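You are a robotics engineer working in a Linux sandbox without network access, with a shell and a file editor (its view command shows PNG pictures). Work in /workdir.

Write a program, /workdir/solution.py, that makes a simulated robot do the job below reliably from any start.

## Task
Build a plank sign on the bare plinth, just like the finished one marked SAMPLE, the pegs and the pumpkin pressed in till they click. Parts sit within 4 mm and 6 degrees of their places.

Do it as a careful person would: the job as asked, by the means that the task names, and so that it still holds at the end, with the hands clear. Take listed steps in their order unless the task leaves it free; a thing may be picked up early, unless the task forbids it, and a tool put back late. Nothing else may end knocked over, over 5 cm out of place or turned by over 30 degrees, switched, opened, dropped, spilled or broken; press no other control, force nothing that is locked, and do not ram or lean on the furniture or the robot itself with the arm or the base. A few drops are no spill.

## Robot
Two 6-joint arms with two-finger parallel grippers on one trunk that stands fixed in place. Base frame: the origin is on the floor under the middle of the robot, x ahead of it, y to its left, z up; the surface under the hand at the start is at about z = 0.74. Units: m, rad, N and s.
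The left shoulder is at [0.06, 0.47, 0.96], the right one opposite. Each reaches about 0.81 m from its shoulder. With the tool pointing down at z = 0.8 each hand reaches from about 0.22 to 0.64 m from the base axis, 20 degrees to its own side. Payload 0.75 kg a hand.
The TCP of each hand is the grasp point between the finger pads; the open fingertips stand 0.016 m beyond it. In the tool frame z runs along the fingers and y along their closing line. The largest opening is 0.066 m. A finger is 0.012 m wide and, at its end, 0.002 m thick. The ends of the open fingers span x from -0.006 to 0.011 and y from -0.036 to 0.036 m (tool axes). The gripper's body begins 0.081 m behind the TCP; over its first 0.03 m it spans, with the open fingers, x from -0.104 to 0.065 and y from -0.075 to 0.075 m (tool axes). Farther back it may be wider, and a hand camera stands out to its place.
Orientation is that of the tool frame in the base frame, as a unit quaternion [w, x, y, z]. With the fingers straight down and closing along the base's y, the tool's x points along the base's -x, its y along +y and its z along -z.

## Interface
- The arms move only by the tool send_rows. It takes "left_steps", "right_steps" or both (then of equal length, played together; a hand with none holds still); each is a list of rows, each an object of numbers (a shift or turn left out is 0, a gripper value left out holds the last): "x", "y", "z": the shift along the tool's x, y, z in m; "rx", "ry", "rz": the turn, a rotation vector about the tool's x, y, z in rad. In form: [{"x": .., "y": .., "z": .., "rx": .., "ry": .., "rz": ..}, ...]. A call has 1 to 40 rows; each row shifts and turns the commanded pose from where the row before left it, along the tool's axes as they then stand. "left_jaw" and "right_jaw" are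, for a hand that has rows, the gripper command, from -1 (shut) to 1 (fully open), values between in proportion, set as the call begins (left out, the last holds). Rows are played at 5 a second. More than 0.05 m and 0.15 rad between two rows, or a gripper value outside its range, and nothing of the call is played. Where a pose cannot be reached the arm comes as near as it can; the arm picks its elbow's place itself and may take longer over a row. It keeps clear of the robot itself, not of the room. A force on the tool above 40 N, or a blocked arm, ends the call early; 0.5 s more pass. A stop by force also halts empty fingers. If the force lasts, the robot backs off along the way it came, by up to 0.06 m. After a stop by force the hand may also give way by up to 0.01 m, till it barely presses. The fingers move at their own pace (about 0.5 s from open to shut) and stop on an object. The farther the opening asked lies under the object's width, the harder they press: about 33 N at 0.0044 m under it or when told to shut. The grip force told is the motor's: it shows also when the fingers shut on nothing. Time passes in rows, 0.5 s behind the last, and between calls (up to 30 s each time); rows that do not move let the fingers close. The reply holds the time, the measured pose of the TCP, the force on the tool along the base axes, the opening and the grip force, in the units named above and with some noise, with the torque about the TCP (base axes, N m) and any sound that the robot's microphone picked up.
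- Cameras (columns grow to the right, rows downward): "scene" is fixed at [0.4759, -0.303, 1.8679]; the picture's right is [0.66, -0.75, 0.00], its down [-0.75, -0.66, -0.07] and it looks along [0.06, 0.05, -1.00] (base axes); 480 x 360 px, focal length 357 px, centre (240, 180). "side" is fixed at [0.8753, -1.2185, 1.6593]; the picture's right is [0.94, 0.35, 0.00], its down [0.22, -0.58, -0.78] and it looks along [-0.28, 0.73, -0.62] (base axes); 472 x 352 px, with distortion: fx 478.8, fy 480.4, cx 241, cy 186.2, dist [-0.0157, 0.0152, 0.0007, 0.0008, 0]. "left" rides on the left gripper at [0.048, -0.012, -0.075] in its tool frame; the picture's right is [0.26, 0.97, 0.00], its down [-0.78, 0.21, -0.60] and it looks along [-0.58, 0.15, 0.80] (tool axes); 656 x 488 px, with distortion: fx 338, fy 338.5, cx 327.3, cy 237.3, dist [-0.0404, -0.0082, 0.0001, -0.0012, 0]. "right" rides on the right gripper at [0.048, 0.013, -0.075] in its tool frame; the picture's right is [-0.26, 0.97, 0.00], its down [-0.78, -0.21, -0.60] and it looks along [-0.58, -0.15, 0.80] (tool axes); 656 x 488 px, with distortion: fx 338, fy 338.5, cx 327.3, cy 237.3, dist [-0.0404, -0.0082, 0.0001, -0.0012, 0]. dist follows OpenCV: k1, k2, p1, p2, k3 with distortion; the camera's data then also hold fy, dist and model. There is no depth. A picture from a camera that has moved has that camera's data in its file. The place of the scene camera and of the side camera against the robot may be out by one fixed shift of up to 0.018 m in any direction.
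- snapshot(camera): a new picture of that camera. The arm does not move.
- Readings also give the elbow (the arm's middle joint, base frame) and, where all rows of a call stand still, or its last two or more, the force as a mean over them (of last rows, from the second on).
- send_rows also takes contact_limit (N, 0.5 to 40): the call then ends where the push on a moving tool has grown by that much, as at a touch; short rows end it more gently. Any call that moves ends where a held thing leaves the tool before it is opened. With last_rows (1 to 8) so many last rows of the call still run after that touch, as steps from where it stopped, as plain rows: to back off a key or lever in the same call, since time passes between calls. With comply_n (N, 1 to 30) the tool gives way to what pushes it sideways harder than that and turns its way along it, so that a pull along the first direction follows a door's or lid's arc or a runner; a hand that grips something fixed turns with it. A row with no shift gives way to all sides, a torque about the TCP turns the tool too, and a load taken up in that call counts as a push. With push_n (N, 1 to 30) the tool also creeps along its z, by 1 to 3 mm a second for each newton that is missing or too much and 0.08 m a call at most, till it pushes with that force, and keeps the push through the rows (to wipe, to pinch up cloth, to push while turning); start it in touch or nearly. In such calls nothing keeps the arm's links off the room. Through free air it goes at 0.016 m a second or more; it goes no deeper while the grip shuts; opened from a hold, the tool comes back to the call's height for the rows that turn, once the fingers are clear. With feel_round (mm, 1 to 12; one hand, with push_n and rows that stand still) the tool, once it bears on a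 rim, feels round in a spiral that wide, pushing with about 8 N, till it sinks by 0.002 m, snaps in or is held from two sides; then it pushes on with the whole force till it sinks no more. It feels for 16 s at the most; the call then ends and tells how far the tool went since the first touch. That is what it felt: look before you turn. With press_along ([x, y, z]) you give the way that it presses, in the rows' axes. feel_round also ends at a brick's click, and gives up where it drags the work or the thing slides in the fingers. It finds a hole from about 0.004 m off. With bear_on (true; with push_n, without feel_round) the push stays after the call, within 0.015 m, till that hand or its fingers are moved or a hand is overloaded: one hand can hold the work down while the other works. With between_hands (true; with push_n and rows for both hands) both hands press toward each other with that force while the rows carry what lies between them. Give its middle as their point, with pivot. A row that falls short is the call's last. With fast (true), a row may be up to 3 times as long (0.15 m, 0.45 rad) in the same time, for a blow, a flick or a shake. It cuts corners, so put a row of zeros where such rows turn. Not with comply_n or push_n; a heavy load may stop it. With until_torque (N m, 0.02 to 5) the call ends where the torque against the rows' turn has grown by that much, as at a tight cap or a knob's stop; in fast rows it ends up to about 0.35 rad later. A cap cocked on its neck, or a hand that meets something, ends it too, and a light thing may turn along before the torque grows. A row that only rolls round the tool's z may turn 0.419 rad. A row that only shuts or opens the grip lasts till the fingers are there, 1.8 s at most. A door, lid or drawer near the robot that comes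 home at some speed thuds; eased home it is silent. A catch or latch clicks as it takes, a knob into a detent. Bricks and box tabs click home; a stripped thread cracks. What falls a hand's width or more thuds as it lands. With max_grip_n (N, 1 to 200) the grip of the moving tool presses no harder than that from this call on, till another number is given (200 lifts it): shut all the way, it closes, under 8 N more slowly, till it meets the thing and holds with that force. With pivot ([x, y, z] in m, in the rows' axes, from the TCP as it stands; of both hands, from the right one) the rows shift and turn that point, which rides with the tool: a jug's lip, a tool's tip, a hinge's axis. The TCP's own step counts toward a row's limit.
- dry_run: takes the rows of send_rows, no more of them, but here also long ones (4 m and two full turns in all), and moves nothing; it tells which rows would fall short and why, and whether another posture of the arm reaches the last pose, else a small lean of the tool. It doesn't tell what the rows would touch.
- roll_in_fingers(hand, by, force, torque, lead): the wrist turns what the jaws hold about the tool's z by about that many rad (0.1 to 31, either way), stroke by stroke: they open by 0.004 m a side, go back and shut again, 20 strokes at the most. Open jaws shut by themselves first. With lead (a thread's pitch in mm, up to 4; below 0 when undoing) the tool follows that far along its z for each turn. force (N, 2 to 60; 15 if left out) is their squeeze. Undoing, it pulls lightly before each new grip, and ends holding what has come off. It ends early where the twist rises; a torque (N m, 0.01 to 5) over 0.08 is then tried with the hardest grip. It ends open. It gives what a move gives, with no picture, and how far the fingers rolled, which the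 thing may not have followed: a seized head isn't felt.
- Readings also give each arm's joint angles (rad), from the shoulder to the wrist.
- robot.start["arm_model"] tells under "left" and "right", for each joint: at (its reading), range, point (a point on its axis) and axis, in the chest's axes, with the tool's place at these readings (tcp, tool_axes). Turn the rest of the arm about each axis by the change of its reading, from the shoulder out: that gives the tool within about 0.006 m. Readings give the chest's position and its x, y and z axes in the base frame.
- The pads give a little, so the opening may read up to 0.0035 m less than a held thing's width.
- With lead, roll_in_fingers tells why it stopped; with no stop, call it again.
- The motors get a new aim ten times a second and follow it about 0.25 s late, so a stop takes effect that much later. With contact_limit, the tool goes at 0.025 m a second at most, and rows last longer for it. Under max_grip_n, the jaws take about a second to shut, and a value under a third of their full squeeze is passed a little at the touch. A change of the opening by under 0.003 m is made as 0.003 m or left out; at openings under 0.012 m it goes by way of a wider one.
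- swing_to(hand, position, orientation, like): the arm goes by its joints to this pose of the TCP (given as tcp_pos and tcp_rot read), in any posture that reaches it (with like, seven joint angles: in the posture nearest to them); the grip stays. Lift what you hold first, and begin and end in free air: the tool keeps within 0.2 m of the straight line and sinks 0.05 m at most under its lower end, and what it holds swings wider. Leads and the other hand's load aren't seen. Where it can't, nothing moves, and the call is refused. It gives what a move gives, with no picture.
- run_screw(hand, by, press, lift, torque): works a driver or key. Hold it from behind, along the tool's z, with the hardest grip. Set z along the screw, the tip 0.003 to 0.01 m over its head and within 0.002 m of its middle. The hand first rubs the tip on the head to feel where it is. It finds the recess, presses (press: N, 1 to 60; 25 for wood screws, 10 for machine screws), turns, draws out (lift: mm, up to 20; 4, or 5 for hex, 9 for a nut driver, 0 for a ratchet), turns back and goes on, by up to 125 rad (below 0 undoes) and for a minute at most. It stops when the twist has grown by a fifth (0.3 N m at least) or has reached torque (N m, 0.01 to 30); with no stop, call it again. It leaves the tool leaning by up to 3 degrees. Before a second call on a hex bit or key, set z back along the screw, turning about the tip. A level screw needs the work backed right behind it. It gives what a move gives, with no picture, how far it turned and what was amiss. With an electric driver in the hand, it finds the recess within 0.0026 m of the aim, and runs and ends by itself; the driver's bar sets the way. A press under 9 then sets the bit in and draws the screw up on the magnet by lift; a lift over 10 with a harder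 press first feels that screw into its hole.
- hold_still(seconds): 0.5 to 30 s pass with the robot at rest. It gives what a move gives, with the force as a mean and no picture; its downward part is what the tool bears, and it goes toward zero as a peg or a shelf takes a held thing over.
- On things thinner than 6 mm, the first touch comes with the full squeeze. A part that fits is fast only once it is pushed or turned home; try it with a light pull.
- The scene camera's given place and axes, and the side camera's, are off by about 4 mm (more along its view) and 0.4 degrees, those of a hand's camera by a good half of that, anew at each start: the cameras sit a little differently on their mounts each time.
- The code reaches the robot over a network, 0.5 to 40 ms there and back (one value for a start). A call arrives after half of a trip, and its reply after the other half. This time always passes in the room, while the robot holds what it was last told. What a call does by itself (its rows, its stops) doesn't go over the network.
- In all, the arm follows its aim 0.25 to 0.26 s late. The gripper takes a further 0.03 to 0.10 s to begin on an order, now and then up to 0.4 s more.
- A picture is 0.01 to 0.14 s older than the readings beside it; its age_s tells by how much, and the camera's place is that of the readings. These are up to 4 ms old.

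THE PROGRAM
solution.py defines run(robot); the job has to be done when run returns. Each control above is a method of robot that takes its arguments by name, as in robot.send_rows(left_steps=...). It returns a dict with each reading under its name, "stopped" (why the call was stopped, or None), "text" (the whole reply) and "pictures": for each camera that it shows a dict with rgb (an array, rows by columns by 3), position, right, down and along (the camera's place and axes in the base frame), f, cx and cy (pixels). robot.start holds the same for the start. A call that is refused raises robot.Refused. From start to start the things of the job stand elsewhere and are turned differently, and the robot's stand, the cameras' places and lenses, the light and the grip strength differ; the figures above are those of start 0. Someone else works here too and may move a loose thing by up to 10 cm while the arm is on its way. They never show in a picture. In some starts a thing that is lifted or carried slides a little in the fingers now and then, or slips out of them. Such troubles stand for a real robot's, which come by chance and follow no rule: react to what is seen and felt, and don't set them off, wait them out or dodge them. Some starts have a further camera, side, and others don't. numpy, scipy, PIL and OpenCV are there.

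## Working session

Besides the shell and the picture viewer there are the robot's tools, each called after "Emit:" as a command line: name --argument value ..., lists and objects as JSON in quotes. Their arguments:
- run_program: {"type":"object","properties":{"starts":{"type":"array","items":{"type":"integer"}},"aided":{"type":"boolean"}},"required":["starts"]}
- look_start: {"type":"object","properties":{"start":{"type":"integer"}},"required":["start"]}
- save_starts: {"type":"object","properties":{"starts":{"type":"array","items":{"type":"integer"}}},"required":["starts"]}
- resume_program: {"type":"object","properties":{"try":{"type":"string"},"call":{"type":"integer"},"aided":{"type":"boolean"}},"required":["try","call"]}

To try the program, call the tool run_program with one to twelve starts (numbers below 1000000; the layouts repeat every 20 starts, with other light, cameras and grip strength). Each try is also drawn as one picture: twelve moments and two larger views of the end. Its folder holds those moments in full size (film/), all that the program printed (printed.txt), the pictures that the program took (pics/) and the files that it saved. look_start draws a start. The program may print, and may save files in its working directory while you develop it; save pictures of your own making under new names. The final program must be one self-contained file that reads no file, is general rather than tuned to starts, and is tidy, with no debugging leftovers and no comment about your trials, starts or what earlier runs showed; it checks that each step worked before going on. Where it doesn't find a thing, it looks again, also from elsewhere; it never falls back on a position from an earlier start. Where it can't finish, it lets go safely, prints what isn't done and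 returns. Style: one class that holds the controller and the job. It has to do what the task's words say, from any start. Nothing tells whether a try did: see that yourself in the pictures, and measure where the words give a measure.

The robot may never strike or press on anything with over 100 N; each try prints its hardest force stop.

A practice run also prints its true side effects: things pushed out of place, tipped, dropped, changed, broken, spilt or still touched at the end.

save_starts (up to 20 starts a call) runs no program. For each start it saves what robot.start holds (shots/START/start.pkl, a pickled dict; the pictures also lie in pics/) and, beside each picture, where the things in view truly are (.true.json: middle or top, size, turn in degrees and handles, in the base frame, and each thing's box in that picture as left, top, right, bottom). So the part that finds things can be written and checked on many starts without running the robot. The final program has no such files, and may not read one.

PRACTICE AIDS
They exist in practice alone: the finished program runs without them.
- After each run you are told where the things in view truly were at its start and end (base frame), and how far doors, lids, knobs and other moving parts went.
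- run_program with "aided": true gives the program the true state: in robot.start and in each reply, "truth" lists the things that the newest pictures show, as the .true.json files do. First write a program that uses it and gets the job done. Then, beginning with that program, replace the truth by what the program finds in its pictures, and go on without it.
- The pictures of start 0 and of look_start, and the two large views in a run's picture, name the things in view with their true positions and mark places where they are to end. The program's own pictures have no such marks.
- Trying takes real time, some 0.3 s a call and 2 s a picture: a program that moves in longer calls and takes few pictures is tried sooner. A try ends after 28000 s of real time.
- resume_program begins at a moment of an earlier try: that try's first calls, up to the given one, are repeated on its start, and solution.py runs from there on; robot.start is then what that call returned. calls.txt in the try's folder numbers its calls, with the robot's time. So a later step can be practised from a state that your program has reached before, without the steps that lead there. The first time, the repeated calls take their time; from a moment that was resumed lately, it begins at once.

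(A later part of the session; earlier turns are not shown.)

```bash
cd /workdir && ls runs | tail -14; cat runs/073_start327/printed.txt; tail -40 runs/073_start327/calls.txt | cut -c1-160
```

```text
071_start311
072_start307
073_start312
073_start313
073_start314
073_start315
073_start316
073_start317
073_start318
073_start319
073_start322
073_start325
073_start327
073_start336
Not set in: pumpkin (the pumpkin can't be moved to a better place).
315 857.4 s send_rows
316 860.1 s send_rows
317 861.9 s send_rows
318 862.8 s send_rows
319 864.9 s send_rows
320 875.6 s send_rows
321 878.6 s send_rows
322 879.7 s send_rows
323 879.7 s snapshot
324 881.0 s send_rows
325 882.1 s send_rows
326 884.8 s send_rows
327 887.6 s send_rows
328 888.7 s send_rows
329 891.4 s send_rows
330 898.8 s send_rows
331 900.9 s send_rows
332 908.0 s send_rows
333 908.0 s snapshot
334 915.1 s send_rows
335 915.2 s snapshot
336 917.9 s send_rows
337 920.2 s send_rows
338 923.0 s send_rows
339 923.0 s snapshot
340 925.6 s send_rows
341 928.0 s send_rows
342 930.3 s send_rows
343 933.0 s send_rows
344 935.8 s send_rows
345 938.5 s send_rows
346 938.5 s snapshot
347 941.5 s send_rows
348 944.3 s send_rows
349 947.0 s send_rows
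350 948.5 s send_rows
351 949.6 s send_rows
352 951.8 s send_rows
353 962.1 s send_rows
354 968.9 s send_rows
```

```bash
cd /workdir && sed -n 1,150p src/i_handling.py; sed -n 230,300p src/h_planning.py
```

```text
    # ------------------------------------------------------------ taking and leaving

    def close_in(self, plan):
        """Looks at a thing from just before the grasp, then brings the open fingers round it."""
        thing, hand, hold = plan.thing, plan.hand, plan.hold
        expected = self.where(thing) @ plan.way
        self.make_way(hand, self.solve(hand, [expected] + [T @ hold.T for T in plan.poses]))
        self.look_from(hand, self.solve(hand, expected @ hold.back), hold.gape)
        if not thing.fits and not self.confirm(thing, hand):
            self.lose(thing)
        T = self.where(thing) @ plan.way
        shifted = np.linalg.norm(untwist(inv(expected) @ T) * (1, 1, 1, 0.05, 0.05, 0.05))
        if shifted > 0.012 or self.solve(hand, T)[1] > HIGHEST[1]:
            raise Trouble(f"the {thing.name} has shifted")
        self.jaws(hand, hold.gape)
        self.travel(hand, self.solve(hand, T @ hold.back))
        self.settle(hand, between(T, T @ hold.back, 0.45), hold.pinch, 0.003, tries=3)
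        self.settle(hand, T, hold.pinch, 0.002, tries=3, weights=1)
        return T

    def take_hold(self, plan):
        """Closes in on a thing and shuts the fingers on it."""
        thing, hand, hold = plan.thing, plan.hand, plan.hold
        T = self.close_in(plan)
        if thing.form is PLANK:
            self.tip_plank(thing, hand, hold)
        elif thing.form is PLINTH:
            self.steer(hand, [T], tremble=8, push=(-3 * Z, hold.pinch))
        self.jaws(hand, 0)
        if not self.grips(hand, hold):
            self.let_go(hand, hold)
            thing.misses += 1
            if thing.misses % 2 == 0:
                thing.home = None
                self.lose(thing)
            self.doubt(thing, TUMBLE if thing.form.pieces else NUDGE / 3, shift(self.where(thing)[:3, 3]))
            raise Trouble(f"the grasp missed the {thing.name}")

    def tip_plank(self, plank, hand, hold):
        """Moves the open fingers to where a standing plank will lean when they shut, so that they don't jerk it."""
        T, pinch = self.where(plank), move(hold.T, hold.pinch)
        _, across, up = (inv(T) @ self.tool(hand))[:3, 1]
        lean = turn(np.arctan(up / across) * X, 0.003 * Z)
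        step = move(T @ lean, pinch) - move(T, pinch)
        if np.linalg.norm(step) > 0.002:
            self.steer(hand, [shift(step) @ self.tool(hand)], 0.003, tremble=8)
            plank.value = plank.value @ lean

    def grips(self, hand, hold):
        width = self.arms[hand].width
        return width > EMPTY and abs(width - hold.width + 0.002) < 0.003 + 0.13 * hold.width

    def grab(self, plan):
        """Takes hold of a thing, which from then on rides with the hand."""
        thing, hand, hold, arm = plan.thing, plan.hand, plan.hold, self.arms[plan.hand]
        if thing.form.pieces:
            self.rename(thing, plan.way @ inv(hold.T))
            plan.way = hold.T
        self.take_hold(plan)
        inside = inv(self.tool(hand)) @ self.where(thing)
        pinch = move(inside @ hold.T, hold.pinch)
        inside = shift(0, -pinch[1], 0) @ turn(swing((inside @ hold.T)[:3, 1], Y), pinch) @ inside
        self.put(thing, self.tool(hand) @ inside, SLIP + thing.form.roll, hand, self.tool(hand) @ shift(pinch))
        arm.held, arm.hold, thing.seated = thing, hold, False

    def pick(self, plan):
        """Takes up a thing; what lies partly under the robot's platform is first drawn out."""
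        thing, lift = plan.thing, self.lift_of(plan.thing)
        self.grab(plan)
        out = max(0, OVERHANG + 0.003 - move(self.where(thing), thing.form.cloud)[:, 0].min())
        steps = [(0, 0, 0.006), (out, 0, 0.006)] * int(out > 0) + [(out, 0, lift)]
        self.steer(plan.hand, [shift(step) @ self.tool(plan.hand) for step in steps], 0.008)

    def let_go(self, hand, hold):
        """Opens the fingers and backs off."""
        self.jaws(hand, hold.gape)
        self.steer(hand, [self.tool(hand) @ hold.back], 0.01)

    def release(self, thing, T, spread, parent=None):
        """Lets go of a thing, which is expected to come to rest at T."""
        hand, arm = thing.parent, self.arms[thing.parent]
        self.put(thing, T, spread, parent)
        arm.held = None
        self.let_go(hand, arm.hold)

    def posture_for(self, thing, T):
        return self.solve(thing.parent, T @ inv(thing.value))

    def guide(self, thing, poses, step=0.004, force=0, point=(0, 0, 0), tremble=8):
        """Moves a held thing through poses, perhaps pushing down with one of its points."""
        push = (-force * Z, move(thing.value, point)) if force else None
        self.steer(thing.parent, [T @ inv(thing.value) for T in poses], step, tremble, push)

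    def align(self, thing, T, point=(0, 0, 0), **how):
        return self.settle(thing.parent, T @ inv(thing.value), move(thing.value, point), **how)

    def miss(self, thing, T, point=(0, 0, 0)):
        """How far a point of a thing is from where it would be at pose T."""
        return move(self.where(thing), point) - move(T, point)

    def held_goal(self, thing, task):
        """The easiest goal at which the hand has room with a thing as it sits in the fingers, or None."""
        hold = Record(**{**vars(self.arms[thing.parent].hold), "T": inv(thing.value)})
        planes = self.obstacles(but=[thing])
        short = Record(**{**vars(task), "sink": task.sink + 0.005 * bool(thing.form.pieces)})
        goals = (self.choose_goal(thing.parent, thing, hold, each, planes, spare=spare)[1]
                 for each, spare in ((task, 0), (task, -0.003), (short, -0.003)))
        return next((goal for goal in goals if goal is not None), None)

    def hover(self, thing, task):
        """Carries a held thing to over the easiest goal, and down to it; that goal, or None."""
        hand, goal = thing.parent, self.held_goal(thing, task)
        if goal is not None:
            planes, T = self.obstacles(but=[thing]), shift(0, 0, task.rise) @ goal
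            highs = [self.posture_for(thing, shift(0, 0, more) @ T) for more in (0.035, 0.02, 0.01, 0)]
            self.travel(hand, next((q for q in highs if strain(q) < 4 and self.room(hand, q, planes) > 0), highs[-1]))
            self.guide(thing, [T], 0.01, tremble=4)
            self.arms[hand].free_at = self.tool(hand)[2, 3] - 0.005
        return goal

    def lowest(self, thing, goal, height):
        """The pose nearest to a goal to which the hand has room to lower a part from a height."""
        hand = thing.parent
        planes, width = self.obstacles(but=[thing], arm=OTHER[hand]), self.arms[hand].hold.gape
        for lower in np.r_[np.arange(height, 0.002, -0.003), 0]:
            if self.room(hand, self.posture_for(thing, shift(0, 0, lower) @ goal), planes, width) < 0:
                break
            height = lower
        return shift(0, 0, height) @ goal

    def rake(self, thing):
        """Rolls a peg or the pumpkin that lies at the end of the arms' reach closer, with the fingers laid on it."""
        for _ in range(4):
            T = self.where(thing)
            out = (T - self.arms[self.nearer_hand(T[:3, 3])].shoulder)[:3, 3] * (1, 1, 0)
            task = Record(goals=shift(-0.04 * unit(out)) @ T[None], rise=0, sink=0.005, extra=0.0)
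            plan = np.linalg.norm(out) > FAR_KNOB and self.plan(thing, task, rakes(thing.form, T, np.arctan2(*out[1::-1])))
            if not plan:
                return
            hand, hold, start = plan.hand, plan.hold, self.close_in(plan)
            end = shift(hold.stroke * (0.13 * Z - unit(out))) @ start
            self.steer(hand, [shift(0, 0, -0.002) @ start], tremble=8, push=(-2 * Z, hold.pinch))
            self.steer(hand, [end], 0.004, 0, (-2 * Z, hold.pinch))
            self.steer(hand, [self.tool(hand) @ hold.back], 0.008)
            thing.known, thing.home = False, None
            self.need(thing)

    def park(self, thing, way, limit=None):
        """Moves a part off the plinth's way, or to where it can go on from at less than a cost."""
    def attitude(self, thing):
        """How a part would rest on the table if it kept its present tilt."""
        return grounded(thing.form, pose(self.where(thing)[:3, :3]))

    def parking(self, thing, way, rest=None, sink=0):
        """The task of laying a part at a free place, off the plinth's way, from where it can go into the sign."""
        rest = thing.form.rests[0] if rest is None else rest
        states = np.array(list(itertools.product(np.arange(0.24, 0.66, 0.03), np.arange(-0.66, 0.67, 0.03),
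                                                 degrees(180, 30)[1:])))
        others = self.placed([other for other in self.loose() if other is not thing]) + [(PLINTH, T) for T in way]
        room = self.clearance(self.fixed() + others, thing.form, rest, states, self.table)
        tall = self.clearance([(BOARD, way[-1])] + self.placed([post for post in self.posts if not post.seated]),
                              thing.form, rest, states)
        keep = np.argsort(-np.minimum(room / 0.022, tall / 0.06))[:max(100, np.sum((room > 0.022) & (tall > 0.06)))]
        places = np.array([flat(*state) @ rest for state in states[keep]])
        extra = self.onward(thing, places, way[-1]) + 2 * np.exp(-room[keep] / 0.025) + 4 * np.exp(-tall[keep] / 0.05)
        extra += np.linalg.norm(places[:, :2, 3] - self.where(thing)[:2, 3], axis=1)
        twins = [np.eye(4)] + [turn(np.pi * X)] * (thing.form is RAIL)
        return Record(goals=np.vstack([places @ twin for twin in twins]), rise=0.04, sink=sink,
                      extra=np.tile(extra, len(twins)))
```

```bash
cd /workdir && cat src/j_job.py; cat dev/x13.py; cat dev/ck.py; cat dev/m.py; ls runs/073_start327 | head -20
```

```text
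    # ------------------------------------------------------------ the job

    def attempt(self, step, *things):
        """Tries a step; whether it worked."""
        try:
            step(*things)
        except (Trouble, ValueError, self.robot.Refused) as trouble:
            self.trouble = trouble
            return False
        return True

    def persist(self, step, *things):
        """Tries a step till it works, recovering in between."""
        for _ in range(7):
            if self.attempt(step, *things):
                return
            trouble = self.trouble
            for hand in HANDS:
                self.attempt(self.recover, hand)
            if isinstance(trouble, Blocked):
                break
        raise trouble

    def recover(self, hand):
        """Makes sure of an arm's aim, draws its load out of the work and lays down what has slipped."""
        arm = self.arms[hand]
        if not arm.anchored:
            self.anchor(hand)
        if arm.held and arm.width <= EMPTY:
            self.attempt(self.lose, arm.held)
        if arm.held:
            slipped, below = not self.grips(hand, arm.hold), arm.free_at - self.tool(hand)[2, 3]
            arm.hold = Record(**{**vars(arm.hold), "width": arm.width + 0.002})
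            if below > 0:
                self.steer(hand, [shift(0, 0, below + 0.005) @ self.tool(hand)], 0.003)
            if slipped:
                self.lay_down(arm.held)
        elif self.reading[hand + "_gripper_force"] > 10:
            self.jaws(hand, min(OPENING, arm.width + SPARE))

    def draw_near(self):
        """Clears a way and pulls the plinth to where both hands can work on it."""
        self.empty_hands()
        for _ in range(5):
            self.need(self.plinth, self.post_rack, self.plank_rack, self.rail)
            self.attempt(self.need, self.pumpkin, *self.pegs)
            way = self.plinth_way()
            if len(way) == 1:
                return
            states = np.array([(*T[:2, 3], yaw_of(T)) for T in way])
            for thing in sorted(self.loose(), key=lambda thing: not thing.form.pieces):
                if self.clearance(self.placed([thing]), PLINTH, np.eye(4), states).min() < 0.015:
                    self.park(thing, way)
            self.drag(way)

    def empty_hands(self, but=None):
        for arm in self.arms.values():
            if arm.held and arm.held is not but:
                self.lay_down(arm.held)

    def fetch(self, thing):
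        """Takes up a part so that it can go into the sign, by way of a better place if need be."""
        for moves in range(3):
            self.need(self.plinth, thing.parent, thing)
            if thing.form is PLAIN_POST:
                self.find_groove(thing)
            plan = self.plan(thing, self.task(thing))
            if plan and (plan.cost < 4 + 2 * moves or thing.form is POST or moves == 2):
                return self.pick(plan)
            try:
                self.park(thing, [self.where(self.plinth)], min(BLOCKED, plan.cost + 1) if plan else BLOCKED)
            except Blocked:
                if plan is None and thing.tries < 2:
                    self.lose(thing)
                if plan is None:
                    raise
                return self.pick(self.plan(thing, self.task(thing)) or plan)
        raise Blocked(f"no hand can set the {thing.name} in")

    def mount(self, thing):
        """Fetches a part, sets it into the sign and checks it."""
        thing.tries += 1
        self.empty_hands(but=thing if thing.tries % (6 if thing.name == "post" else 3) else None)
        if thing.parent not in HANDS:
            self.need(self.plinth, thing.parent, thing)
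            if thing.parent is self.plinth and self.finish(thing):
                return
            self.fetch(thing)
        self.need(self.plinth)
        hand, goal = thing.parent, self.hover(thing, self.task(thing))
        if goal is None:
            self.empty_hands()
            raise Trouble(f"the {thing.name} can't be set in the way it is held")
        if thing.form.pieces:
            return self.seat_knob(thing, goal)
        {"post": self.seat_post, "plank": self.seat_plank, "rail": self.seat_rail}[thing.name](thing, goal)
        self.study(self.snap(OTHER[hand]))
        if not thing.fits and not self.confirm(thing, OTHER[hand]):
            self.lose(thing)
        if not self.in_place(thing):
            raise Trouble(f"the {thing.name} is not in its place")
        thing.seated = True

    def finish(self, thing):
        """Whether a part that already stands in the sign is home, or can be pressed home."""
        thing.seated = self.thumb(thing) if thing.form.pieces else self.in_place(thing)
        if thing.form is PEG and not thing.seated:
            self.confirm(thing)
            if self.miss(thing, self.task(thing).goals[0])[2] < 0.013:
                raise Trouble("the peg sticks in its post")
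        return thing.seated

    def in_place(self, thing):
        """Whether a part is measured to sit well within what the task allows."""
        T, middle = self.where(thing), move(inv(self.where(thing)), self.middle(thing))
        return any(np.linalg.norm(move(T, middle) - move(goal, middle)) < 0.0035 and
                   np.linalg.norm(untwist(inv(goal) @ T)[3:]) < 0.09 for goal in self.task(thing).goals)

    def order_posts(self):
        """Gives each post the socket that suits it; the posts, the one that goes farther first."""
        def cost(posts):
            self.posts = posts
            plans = [self.plan(post, self.task(post)) for post in posts]
            return sum(plan.cost if plan else HOPELESS for plan in plans)

        self.posts = min(self.posts[:], self.posts[::-1], key=cost)
        shoulder = self.arms[self.nearer_hand(self.middle(self.post_rack))].shoulder
        return sorted(self.posts, key=lambda post: -np.linalg.norm((self.task(post).goals[0] - shoulder)[:3, 3]))

    def build(self):
        self.survey()
        self.attempt(self.persist, self.draw_rack)
        self.attempt(self.persist, self.draw_near)
        self.attempt(self.persist, self.draw_rack)
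        self.need(self.plinth)
        pumpkin = [self.pumpkin]
        for thing in pumpkin + self.order_posts() + pumpkin + self.planks + [self.rail] + self.pegs + pumpkin:
            if not thing.seated and not self.attempt(self.persist, self.mount, thing):
                if not thing.form.pieces:
                    raise self.trouble

    def run(self):
        """Does the job, leaves the hands clear and tells what isn't done."""
        self.attempt(self.build)
        trouble = self.trouble
        self.attempt(self.persist, self.empty_hands)
        for hand, arm in self.arms.items():
            if arm.held:
                self.attempt(self.set_down, arm.held)
            self.attempt(self.persist, self.rest, hand)
        undone = [part.name for part in self.parts() if not part.seated]
        print(f"Not set in: {', '.join(undone)} ({trouble})." if undone else "The sign is built.")

FILM = False
def fresh(robot):
    import pickle
    start = dict(pickle.load(open('/workdir/shots/7/start.pkl', 'rb')))
    start.update({k: v for k, v in robot.start.items() if k != 'pictures'})
    pics = {}
    for cam in ('scene', 'left', 'right'):
        r = robot.snapshot(camera=cam); pics[cam] = r['pictures'][cam]; start.update({k: v for k, v in r.items() if k != 'pictures'})
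    start['pictures'] = pics
    class Shim:
        def __getattr__(s, n): return getattr(robot, n)
    s = Shim(); s.start = start
    return s
def body(b):
    b.survey()
    b.attempt(b.persist, b.draw_near)
    b.need(b.rail)
    print(b.where(b.rail)[:3, 3], b.plan(b.rail, b.task(b.rail)) is not None)
def run(robot):
    guarded(fresh(robot), body)
from t import *
import sol
FORMS={k:v for k,v in vars(sol).items() if isinstance(v,Record) and hasattr(v,'cloud')}
class U(pickle.Unpickler):
    def persistent_load(s,k): return FORMS[k]
def ck(f,cls=SignBuilder):
    b=object.__new__(cls); vars(b).update(U(open(glob.glob('/workdir/runs/'+f+'*')[0],'rb')).load()); return b
def mm(v): return np.round(np.asarray(v) * 1e3, 1)
import sys,glob
from mont import mont
run=glob.glob(f'/workdir/runs/{sys.argv[1]}*')[0]; cols=int(sys.argv[2]); sc=float(sys.argv[3])
fs=[]
for a in sys.argv[4:]:
    if '-' in a:
        lo,hi=map(int,a.split('-')); fs+=[f for f in sorted(glob.glob(run+'/v*.jpg')) if lo<=int(f.split('/')[-1][1:].split('_')[0])<=hi]
    else: fs+=sorted(glob.glob(run+'/v%03d*.jpg'%int(a)))
mont(fs,'/workdir/dev/a.png',cols,sc,[f.split('/')[-1][:-4] for f in fs])
calls.txt
film
film.png
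pics
printed.txt
solution.py
```

```bash
cd /workdir && cat src/f_moving.py
```

```text
    # ------------------------------------------------------------ moving

    def solve(self, hand, T):
        """The joint readings that bring the tool truly to T (one pose or many)."""
        arm = self.arms[hand]
        return angles(inv(arm.base.value) @ np.asarray(T) @ inv(arm.slack.value)) - arm.offsets.value

    def take_in(self, reply):
        self.reading = {**self.reading, **reply}
        self.sounds += re.findall("[a-z]+", str(reply.get("heard", "")))
        for hand, arm in self.arms.items():
            self.note(hand, self.read_tool(hand))
            arm.width = max(self.reading[hand + "_width"], 0.0)

    def send(self, hand, aims, jaw=None):
        """Plays joint aims as rows."""
        arm = self.arms[hand]
        extra = {} if jaw is None else {hand + "_jaw": float(np.clip(2 * jaw / OPENING - 1, -1, 1))}
        aims = spaced([arm.sent, *np.clip(aims, *AIM_RANGE)], 1.2)
        for first in range(0, len(aims), 40):
            poses = [links(aim)[6] for aim in [arm.sent] + aims[first:first + 40]]
            rows = [dict(zip(("x", "y", "z", "rx", "ry", "rz"), untwist(inv(A) @ B).tolist()))
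                    for A, B in zip(poses, poses[1:])]
            reply = self.robot.send_rows(**{hand + "_steps": rows}, **extra)
            self.take_in(reply)
            arm.sent = aims[first:first + 40][-1]
            if reply["stopped"]:
                arm.sent, arm.anchored = arm.q + friction(arm.q)[0], False
                raise Trouble(f"the {hand} arm was stopped: {reply['stopped']}")
            if arm.held and not self.grips(hand, arm.hold):
                raise Trouble(f"the {arm.held.name} has slipped")
            if "out of reach" in reply["text"]:
                self.anchor(hand)

    def follow(self, hand, path, pace=1.0, tremble=0, push=None):
        """Moves through joint postures, each joint's aim leading it by its friction.

        In a fine move the aims of the large joints tremble, which frees them of friction;
        that fades out over so many last rows. A push is a force and its point in the tool.
        """
        arm, aims = self.arms[hand], []
        postures = spaced([arm.q] + list(path), pace)
        if push:
            postures += postures[-1:] * (3 - len(postures))
            for row, q in enumerate(postures):
                frames = self.frames(hand, q)
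                torques = np.r_[push[0], np.cross(move(frames[6], push[1]), push[0])] @ screws(frames)
                postures[row] = q + torques / STIFFNESS * min(1, (row + 1) / 3)
        postures = [arm.q] * 2 + postures + postures[-1:] * max(tremble, 2)
        for row, (earlier, q) in enumerate(zip(postures, postures[2:]), 1):
            (sag, band), left = friction(q), len(postures) - 2 - row
            lead = np.clip((q - earlier) / (0.016 if tremble else 0.002), -1, 1)
            if tremble:
                lead[:3] += (1 - np.abs(lead[:3])) * np.sin(left * np.pi / 2) * (1.05 + 0.65 * min(1, left / tremble))
            aims.append(q + sag + arm.bias + lead * band)
        self.send(hand, aims)

    def line(self, hand, start, poses, step):
        """The postures that move the tool along straight lines through true poses."""
        points = []
        for A, B in zip([start] + poses, poses):
            count = int((np.abs(untwist(inv(A) @ B)) / ([step] * 3 + [6 * step] * 3)).max()) + 1
            points += [between(A, B, (k + 1) / count) for k in range(count)]
        return self.solve(hand, points)

    def steer(self, hand, poses, step=0.012, tremble=4, push=None):
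        path = self.line(hand, self.tool(hand), poses, step)
        if (path < LOWEST - 0.12).any() or (path > HIGHEST + 0.12).any():
            raise Trouble(f"a line is out of the {hand} arm's reach")
        self.follow(hand, path, tremble=tremble, push=push)

    def settle(self, hand, T, point=(0, 0, 0), within=0.0012, lever=0.04, tries=4, weights=(1, 1, 0.4)):
        """Moves to a pose and learns the joints' sag, till a point that rides with the tool is in place."""
        arm = self.arms[hand]
        for _ in range(tries):
            self.steer(hand, [T], 0.008, tremble=8)
            arm.bias = np.clip(arm.bias + arm.gain * (self.solve(hand, T) - arm.q), -0.025, 0.025)
            arm.gain, now = max(0.35, arm.gain / 2), self.tool(hand)
            error = np.r_[(move(T, point) - move(now, point)) * weights, untwist(T @ inv(now))[3:] * lever]
            if np.linalg.norm(error) < within:
                break
        return np.linalg.norm(error)

    def jaws(self, hand, width):
        self.send(hand, [self.arms[hand].sent] * 2, jaw=width)

    def anchor(self, hand):
        """Tells the robot the pose it is to hold, so that later rows start from a known one."""
        arm = self.arms[hand]
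        T, m = arm.shoulder @ links(arm.sent)[6], arm.sense
        x, y, z, w = Rotation.from_matrix(T[:3, :3]).as_quat().tolist()
        like = np.insert(arm.sent * (m, 1, 1, m, 1, m), 2, 0).tolist()
        self.take_in(self.robot.swing_to(hand=hand, position=T[:3, 3].tolist(), orientation=[w, x, y, z], like=like))
        arm.anchored = True

    # ------------------------------------------------------------ keeping clear

    def obstacles(self, but=(), arm=None):
        """The planes of the room, the things that no hand holds, and an arm with its load."""
        placed = self.placed([thing for thing in self.present(but) if thing.parent not in HANDS or thing.parent == arm])
        return planes_of([(ROOM, np.eye(4))] + placed + (self.limbs(arm) if arm else []))

    def room(self, hand, q, planes, width=None, load=None, finger_planes=None):
        """The least spare distance of an arm at q, and of its load (shape, pose in the tool)."""
        limbs = self.limbs(hand, q, width)
        near = planes if finger_planes is None else finger_planes
        gaps = [gap(*limb, near) - 0.002 for limb in limbs[:2]]
        gaps += [gap(*limbs[2], planes) - 0.007, gap(*limbs[3], planes) - 0.012]
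        return min(gaps + ([gap(load[0], limbs[2][1] @ load[1], near)] if load else []))

    def route(self, hand, goal, planes):
        """Postures that lead an arm to a goal well clear of all else, or None."""
        arm = self.arms[hand]
        load = arm.held and (arm.held.form, arm.held.value)
        ends = [(self.tool(hand, q)[:3, 3], self.room(hand, q, planes, load=load)) for q in (arm.q, goal)]

        def clear(a, b):
            postures = spaced([a, b], 0.4)
            for q in (postures[k] for k in self.rng.permutation(len(postures))):
                at = self.tool(hand, q)[:3, 3]
                need = min([0.02] + [spare + 0.1 * np.linalg.norm(at - end) - 0.005 for end, spare in ends])
                if self.room(hand, q, planes, load=load) < need:
                    return False
            return True

        def exits(q):
            """Clear ways out of a posture, each a list that begins with it."""
            T = self.tool(hand, q)
            steps = [[]] + [[U] for U in self.solve(hand, [shift(0, 0, 0.07) @ T, T @ shift(0, 0, -0.06)])]
            steps = [way + [(way or [q])[0] - (0, by, 0, 0, 0, 0)] * (by > 0) for way in steps for by in (0, 0.2, 0.45)]
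            return [[q] + way for way in steps
                    if np.isfinite(strain(np.array([q] + way)[1:])).all() and all(map(clear, [q] + way, way))]

        def length(path):
            return np.abs(np.diff(path, axis=0)).max(1).sum()

        if clear(arm.q, goal):
            return [goal]
        trees = exits(arm.q), exits(goal)
        pairs = itertools.product(*trees)
        for attempt in range(300):
            pairs = sorted(pairs, key=lambda pair: length(pair[0] + pair[1][::-1]))
            for out, back in pairs[:100 if attempt == 0 else 5]:
                if clear(out[-1], back[-1]):
                    return out[1:] + back[::-1]
            side, pairs = attempt % 2, []
            way = trees[side][self.rng.integers(len(trees[side]))]
            q = way[-1] + (self.resting(hand) - way[-1]) * self.rng.uniform(0, 0.5) + self.rng.normal(0, 0.2, 6)
            if np.isfinite(strain(q)) and clear(way[-1], q):
                trees[side].append(way + [q])
                pairs = [(way + [q], other)[::1 - 2 * side] for other in trees[1 - side]]
        return None

    def travel(self, hand, goal):
        """Goes through free air to a posture; the other arm makes way if it has to."""
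        other, arm = OTHER[hand], self.arms[hand]
        if np.abs(goal - arm.q).max() < 0.005:
            return
        self.make_way(hand, [goal])
        path = self.route(hand, goal, self.obstacles(arm=other))
        if path is None and self.arms[other].held is None and not self.at_rest(other):
            self.rest(other)
            path = self.route(hand, goal, self.obstacles(arm=other))
        if path is None:
            raise Trouble(f"no clear way for the {hand} arm")
        arm.bias, arm.gain, arm.free_at = np.zeros(6), 0.9, 0
        self.follow(hand, path, pace=0.8 if arm.held else 1.0)

    def make_way(self, hand, postures):
        """Sends the other arm to rest if it is near any of these postures."""
        other, held = OTHER[hand], self.arms[hand].held
        planes = planes_of(self.limbs(other))
        near = min(self.room(hand, q, planes, load=held and (held.form, held.value)) for q in postures) < 0.02
        if near and self.arms[other].held is None and not self.at_rest(other):
            self.rest(other)

    def resting(self, hand):
        side = np.sign(self.arms[hand].shoulder[1, 3])
        return angles(pointing((0.2, 0.12 * side, 0.15), 0.55 * side))

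    def at_rest(self, hand):
        return np.abs(self.arms[hand].q - self.resting(hand)).max() < 0.1

    def rest(self, hand, first=True):
        if not self.at_rest(hand):
            path = self.route(hand, self.resting(hand), self.obstacles(arm=OTHER[hand]))
            if path is None and first:
                self.rest(OTHER[hand], first=False)
                path = self.route(hand, self.resting(hand), self.obstacles(arm=OTHER[hand]))
            if path is None:
                raise Trouble(f"no clear way to rest for the {hand} arm")
            self.follow(hand, path)
        if not self.arms[hand].anchored:
            self.anchor(hand)

    # ------------------------------------------------------------ choosing views

    def viewpoints(self, hand, target, distances):
        """Postures from which a hand's camera sees a point between its open fingers."""
        arm = self.arms[hand]
        bearing = np.arctan2(*(target - arm.shoulder[:3, 3])[1::-1])
        ray = arm.camera[:3, :3] @ unit([0, -0.25, 1])
        poses = []
        for heading, tilt, roll in itertools.product(np.arange(-3, 4) * 0.5, (-0.3, 0, 0.3, 0.6, 0.9),
                                                     (0, -1.2, 1.2, 2.4, -2.4)):
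            T = pointing(target, bearing + heading, tilt, roll)
            poses += [T @ shift(-arm.camera[:3, 3] - distance * ray) for distance in distances]
        postures = self.solve(hand, poses)
        return postures[strain(postures) < 1]

    def drift(self, what, other, point=(0, 0, 0)):
        """How the unknowns move a point of a hand or thing against another thing."""
        T, J = self.locate(what)
        return (adjoint(shift(-move(T, point))) @ (J - self.locate(other)[1]))[:3]

    def scatter(self, drift):
        """How unsure such a point is."""
        return np.sqrt(np.linalg.eigvalsh(drift @ self.cov @ drift.T)[-1])

    def best_view(self, hand, things, target, distances, avoid=(), unlike=None, facing=None, drift=None):
        """The posture whose picture would tell most about these things, or about one drift; or None.

        It keeps off the postures that the other arm is about to take and off the
        line of sight of an earlier view, and may have to face a given side.
        """
        arm, other = self.arms[hand], OTHER[hand]
        planes = self.obstacles(arm=other if self.arms[other].held else None)
        planes = np.vstack([planes] + [grown(planes_of(self.limbs(other, q, OPENING)), 0.012) for q in avoid])
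        postures, options = self.viewpoints(hand, target, distances), []
        margin = 0.018 + min(0.04, 2 * self.scatter(self.drift(hand, self.plinth)))
        for q in [arm.q] + list(postures[self.rng.permutation(len(postures))]):
            view = Record(camera=hand, lens=self.lenses[hand], q=q, width=OPENING)
            sight = unit(target - self.eye(view)[0][:3, 3])
            if unlike is not None and sight @ unit(target - self.eye(unlike)[0][:3, 3]) > 0.85:
                continue
            if facing is not None and sight @ facing > -0.45 or self.room(hand, q, planes, OPENING) < margin:
                continue
            marks = self.outline(view, things, spacing=10)
            if marks is not None:
                gain = np.eye(len(self.cov)) + weighed(marks, marks.weight) @ marks.across @ self.cov
                worth = np.linalg.slogdet(gain)[1] + 2 * np.log(len(marks.pixels))
                if drift is not None:
                    worth = worth / 4 - 4 * np.log(np.trace(drift @ self.cov @ np.linalg.solve(gain, drift.T)))
                options.append((worth - 0.7 * np.abs(q - arm.q).max() - 0.5 * (q is not arm.q), q))
            if len(options) >= (50 if drift is None else 110):
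                break
        return max(options, key=lambda option: option[0], default=(0, None))[1]

    def look(self, hand, things, target, distances=(0.17, 0.23, 0.3), **wishes):
        """Takes a picture from the best viewpoint and studies it."""
        q = self.best_view(hand, things, target, distances, **wishes)
        return None if q is None else self.look_from(hand, q)

    def look_from(self, hand, q, gape=OPENING):
        """Goes to a posture and studies its picture, with the fingers wide open if there is room for that."""
        arm, roomy = self.arms[hand], self.room(hand, q, self.obstacles(), OPENING) > 0.006
        if not arm.held and not roomy and arm.width > gape + 0.004:
            self.jaws(hand, gape)
        self.travel(hand, q)
        if not arm.held and roomy and arm.width < OPENING - 0.004:
            self.jaws(hand, OPENING)
        return self.study(self.snap(hand))
```

View /workdir/runs/073_start327/film.png

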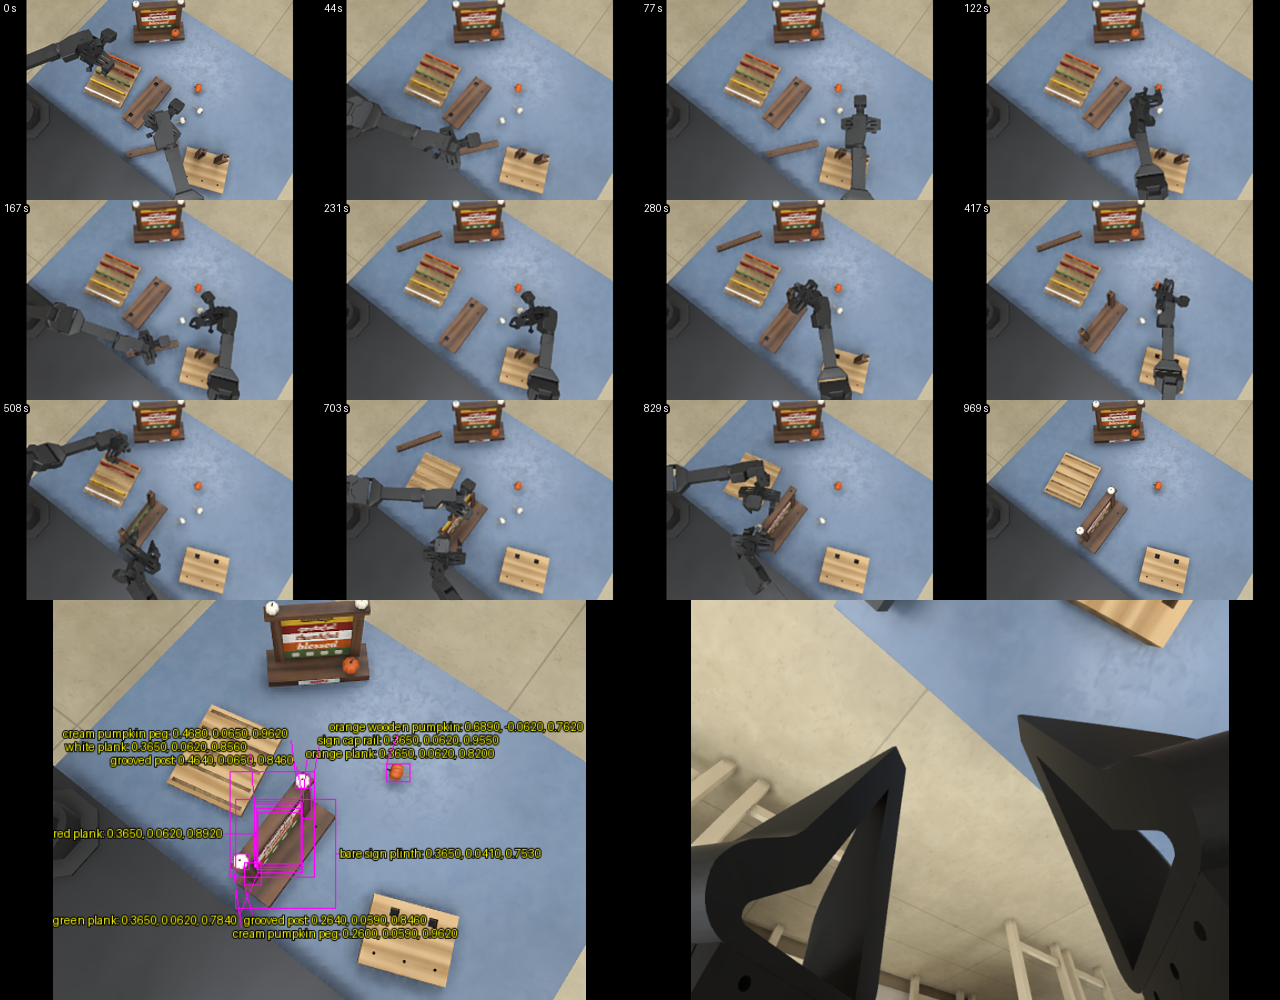

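```bash
cd /workdir && cat src/g_survey.py; ls runs/073_start327/pics | head -80 | tr '\n' ' '
```

```text
    # ------------------------------------------------------------ finding things

    def middle(self, thing):
        return move(self.where(thing), (thing.form.cloud.min(0) + thing.form.cloud.max(0)) / 2)

    def nearer_hand(self, place):
        """The hand nearer to a place, unless only the other is free."""
        return min(HANDS, key=lambda hand: np.linalg.norm(place - self.arms[hand].shoulder[:3, 3])
                   + bool(self.arms[hand].held))

    def overview(self):
        """A scene picture with the arms out of the way."""
        for hand in HANDS:
            self.rest(hand)
        return self.snap("scene")

    def table_top(self, view):
        """A map of the table, as far as a picture shows it."""
        cells = np.stack(np.meshgrid(np.arange(MAP_SIZE[1]), np.arange(MAP_SIZE[0])), -1)
        points = move(inv(self.eye(view)[0]), np.dstack([cells * CELL + MAP_CORNER, np.full(MAP_SIZE, TABLE)]))
        plain = np.linalg.norm(sample(self.tint_of(view), project(view.lens, points)), axis=2) < 0.2
        plain = cv2.erode(np.uint8(plain & in_picture(view.lens, points)), np.ones((3, 3)))
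        _, labels, stats, _ = cv2.connectedComponentsWithStats(plain)
        outline = cv2.convexHull(np.int32(cells[labels == 1 + stats[1:, cv2.CC_STAT_AREA].argmax()]))
        return cv2.fillConvexPoly(np.zeros(MAP_SIZE, np.uint8), outline, 1)

    def sweeps(self):
        """Hand pictures of the whole table, for what the scene picture doesn't show."""
        for x, y in ((0.35, -0.45), (0.6, -0.45), (0.35, -0.15), (0.6, -0.15), (0.35, 0.15), (0.65, 0.25)):
            target = np.array([x, y, TABLE])
            hand = self.nearer_hand(target)
            planes = self.obstacles()
            postures = [q for q in self.viewpoints(hand, target, (0.38,)) if self.room(hand, q, planes) > 0.06]
            if postures and self.arms[hand].held is None:
                yield self.look_from(hand, min(postures, key=strain))

    def search(self, thing, overview):
        """Finds a thing, first in the scene picture and then from nearer by."""
        find = self.find_part if among(thing, self.parts()) else self.find
        if not any(find(view, thing) for view in itertools.chain([overview], self.sweeps())):
            raise Trouble(f"the {thing.name} is nowhere to be seen")

    def parts(self):
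        return self.posts + self.planks + [self.rail] + self.pegs + [self.pumpkin]

    def need(self, *things):
        """Looks for those of the things whose place isn't known: where they last stood, then everywhere."""
        for thing in things:
            if thing is None or thing.known:
                continue
            thing.form = {"post": PLAIN_POST, "plank": PLANK}.get(thing.name, thing.form)
            if not self.at_home(thing):
                self.search(thing, self.overview())
                if thing.form is PLANK:
                    self.orient(thing)
                elif not among(thing, self.parts()) and not self.confirm(thing, views=2):
                    self.lose(thing)

    def at_home(self, thing):
        """Whether a part is seen in the rack or the sign where it last stood."""
        if thing.home:
            parent, place = thing.home
            self.need(parent)
            self.put(thing, self.where(parent) @ place, PLAY, parent)
            if not self.confirm(thing, views=2):
                thing.parent, thing.known, thing.home = None, False, None
        return thing.known

    def lose(self, thing):
        """Gives up the estimate of a thing, or of what it rides on if that has moved."""
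        if thing.parent in HANDS:
            self.arms[thing.parent].held = None
        elif thing.parent is not None and thing.parent.fits is False:
            thing = thing.parent
        thing.lay = self.where(thing)[:3, 0]
        thing.parent, thing.known, thing.seated = None, False, False
        raise Trouble(f"the {thing.name} is not where it should be")

    def find_part(self, view, thing):
        """Searches a picture for a loose part, and looks at likely places from several sides."""
        knob, places = bool(thing.form.pieces), []
        for T in self.resting_poses(view, thing, self.free_spots(view, 0.006)):
            if all(np.linalg.norm(T[:2, 3] - U[:2, 3]) > (0.04 if knob else 0.1) for U in places):
                places.append(T)
        for T in places[:3]:
            self.put(thing, T, 2.5 * TUMBLE)
            steps = np.linspace(-1, 1, 15) * (0.042 if knob else 0.1)
            spots = np.array(list(itertools.product(steps, steps, [TABLE]))) + self.middle(thing) * (1, 1, 0)
            hand, around, found = self.nearer_hand(self.middle(thing)), [], False
            while len(around) < 3 - knob or (found and knob and len(around) < 4
                                             and self.shaft_points(around, thing) < 10):
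                q = self.best_view(hand, [thing], self.middle(thing), (0.2, 0.26) if knob else (0.28, 0.34),
                                   unlike=(around or [None])[-1])
                if q is None:
                    break
                thing.known = False
                around.append(self.look_from(hand, q))
                found = len(around) >= 3 - knob and self.fit_part(around, thing, spots)
            thing.known = found
            if found:
                return True
        return False

    def shaft_points(self, views, thing):
        outlines = [self.outline(view, [thing]) for view in views]
        return sum((marks.slop < 0.4 * marks.slop.max()).sum() for marks in outlines if marks)

    def confirm(self, thing, hand=None, views=1):
        """Looks at a thing till it has fitted so many pictures; the last of them, or None."""
        view, hand = None, hand or self.nearer_hand(self.middle(thing))
        for _ in range(views + 1):
            view = self.look(hand, self.family(thing), self.middle(thing), unlike=view)
            views -= bool(view and thing.fits)
            if not views:
                return view
        return None

    def survey(self):
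        """Finds all things, learns the arms' errors and reads the sample."""
        first = [self.view_of(hand, self.lenses[hand]) for hand in HANDS]
        for hand in HANDS:
            self.follow(hand, [self.resting(hand)])
        overview = self.overview()
        self.table = self.table_top(overview)
        large = (self.plank_rack, self.sample, self.post_rack, self.plinth, self.rail)
        missing = [thing for thing in large if not self.find(overview, thing)]
        for view in first:
            self.study(view)
        for thing in missing:
            self.search(thing, overview)
        self.persist(self.calibrate, "left", self.plank_rack)
        self.persist(self.sort_planks)
        self.persist(self.calibrate, "right", self.post_rack)
        for post in self.posts:
            self.persist(self.find_groove, post)
        self.study(overview)
        for thing in [self.pumpkin] + self.pegs:
            self.attempt(self.search, thing, overview)

    def calibrate(self, hand, rack):
        """Learns an arm's errors from four views of the large things."""
        view = None
        self.rest(OTHER[hand])
        for thing in (rack, self.plinth, rack, self.rail):
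            view = self.look(hand, self.present(but=[self.sample]), self.middle(thing), (0.28, 0.35), unlike=view)

    def find_groove(self, post):
        """Turns the estimate of a post to the quarter whose groove fits."""
        self.need(post.parent, post)
        view, votes, top = None, np.zeros(4), move(self.where(post), (POST_TOP - 0.02) * Z)
        for _ in range(5):
            view = self.look(self.nearer_hand(top), [post], top, (0.17, 0.22), unlike=view)
            if view and post.fits:
                votes += self.groove_votes(view, post)
            if votes.max() - np.sort(votes)[-2] > 70:
                post.form = POST
                return self.rename(post, turn(votes.argmax() * np.pi / 2 * Z))
        if post.fits is False:
            self.lose(post)
        raise Trouble("a post's groove can't be made out")

    def face(self, view, T):
        """The tints, row by row, of the front of a plank at T, or None if too little of it shows."""
        points = [(x, -0.0052, z) for z in np.linspace(0.008, 0.03, 6) for x in np.linspace(-0.08, 0.08, 33)]
        seen = self.tints_at(view, move(T, points))
        return seen if len(seen) >= 50 and unit((self.eye(view)[0] - T)[:3, 3]) @ T[:3, 1] < -0.25 else None

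    def orient(self, plank):
        """Tells a fallen plank's ends by the way it lay before, and its front by the lettering."""
        over = turn(np.pi * X, PLANK_HIGH / 2 * Z)
        if self.where(plank)[:3, 0] @ plank.lay < 0:
            self.rename(plank, turn(np.pi * Z))
        _, back, top = self.where(plank)[2, :3]
        standing = abs(top) > 0.8
        if top < 0 if standing else back > 0:
            self.rename(plank, over)
        if not standing:
            middle, front = self.middle(plank), -self.where(plank)[:3, 1]
            view = self.look(self.nearer_hand(middle), [plank], middle, facing=front)
            seen = self.face(view, self.where(plank)) if view and plank.fits else None
            if seen is None:
                self.lose(plank)
            plank.form = FACE_UP if np.mean(np.linalg.norm(np.diff(seen, axis=0), axis=1) > 0.1) > 0.08 else FACE_DOWN
            if plank.form is FACE_DOWN:
                self.rename(plank, over)

    def sight_sample(self, view):
        """Fits the sample, of which there is only a rough model, to a picture; whether that worked."""
        before = self.memory()
        for spread in (NUDGE, NUDGE / 3, NUDGE / 6):
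            self.doubt(self.sample, spread, shift(self.middle(self.sample)))
            count, share = self.fit(view, [self.sample])
        if count[0] < 25 or share[0] < 0.55:
            self.recall(before)
            return False
        return True

    def paints(self, thing, planks):
        """The tints of the fronts of planks in a thing, from as many views as it takes."""
        if not thing.known:
            self.search(thing, self.overview())
        found, view = [None] * len(planks), None
        for _ in range(5):
            T = self.where(thing)
            wanted = [plank.value[:3, 3] for plank, paint in zip(planks, found) if paint is None]
            target = move(T, np.mean(wanted, 0) + 0.018 * Z)
            hand = self.nearer_hand(target)
            view = self.look(hand, self.family(thing), target, (0.3, 0.38, 0.46), facing=-T[:3, 1],
                             unlike=None if thing.fits else view)
            if view and thing is self.sample:
                thing.fits = self.sight_sample(view)
            for k, plank in enumerate(planks):
                if found[k] is None and view and thing.fits:
                    found[k] = self.face(view, self.where(thing) @ plank.value)
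            if all(paint is not None for paint in found):
                return found
        if thing.fits is False:
            self.lose(thing)
        raise Trouble(f"the colours on the {thing.name} can't be made out")

    def sort_planks(self):
        """Puts the planks in the order of the sample's, from the bottom up."""
        wanted = self.paints(self.sample, [Record(value=plank_place(k)) for k in range(PLANKS)])
        racked = self.paints(self.plank_rack, self.planks)
        cast = np.mean([a.mean(0) - b.mean(0) for a, b in zip(wanted, racked)], 0)
        apart = [[np.linalg.norm(a[:, None] - b - cast, axis=2).mean() for b in racked] for a in wanted]
        for plank, seen in zip(self.planks, racked):
            plank.colour = tuple(np.median(seen, 0))
        self.planks = [self.planks[k] for k in linear_sum_assignment(apart)[1]]
000_left.json 000_left.png 000_right.json 000_right.png 000_scene.json 000_scene.png 000_side.json 000_side.png 006_scene.json 006_scene.png 009_left.json 009_left.png 012_left.json 012_left.png 015_left.json 015_left.png 018_left.json 018_left.png 021_left.json 021_left.png 024_left.json 024_left.png 028_right.json 028_right.png 033_right.json 033_right.png 036_right.json 036_right.png 038_right.json 038_right.png 041_right.json 041_right.png 044_right.json 044_right.png 047_right.json 047_right.png 050_right.json 050_right.png 051_right.json 051_right.png 054_right.json 054_right.png 057_right.json 057_right.png 059_right.json 059_right.png 062_left.json 062_left.png 080_left.json 080_left.png 095_left.json 095_left.png 099_scene.json 099_scene.png 101_right.json 101_right.png 104_right.json 104_right.png 106_right.json 106_right.png 118_left.json 118_left.png 121_left.json 121_left.png 126_left.json 126_left.png 129_left.json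 129_left.png 132_left.json 132_left.png 136_left.json 136_left.png 139_right.json 139_right.png 150_left.json 150_left.png 153_left.json 153_left.png 158_left.json 158_left.png 
```

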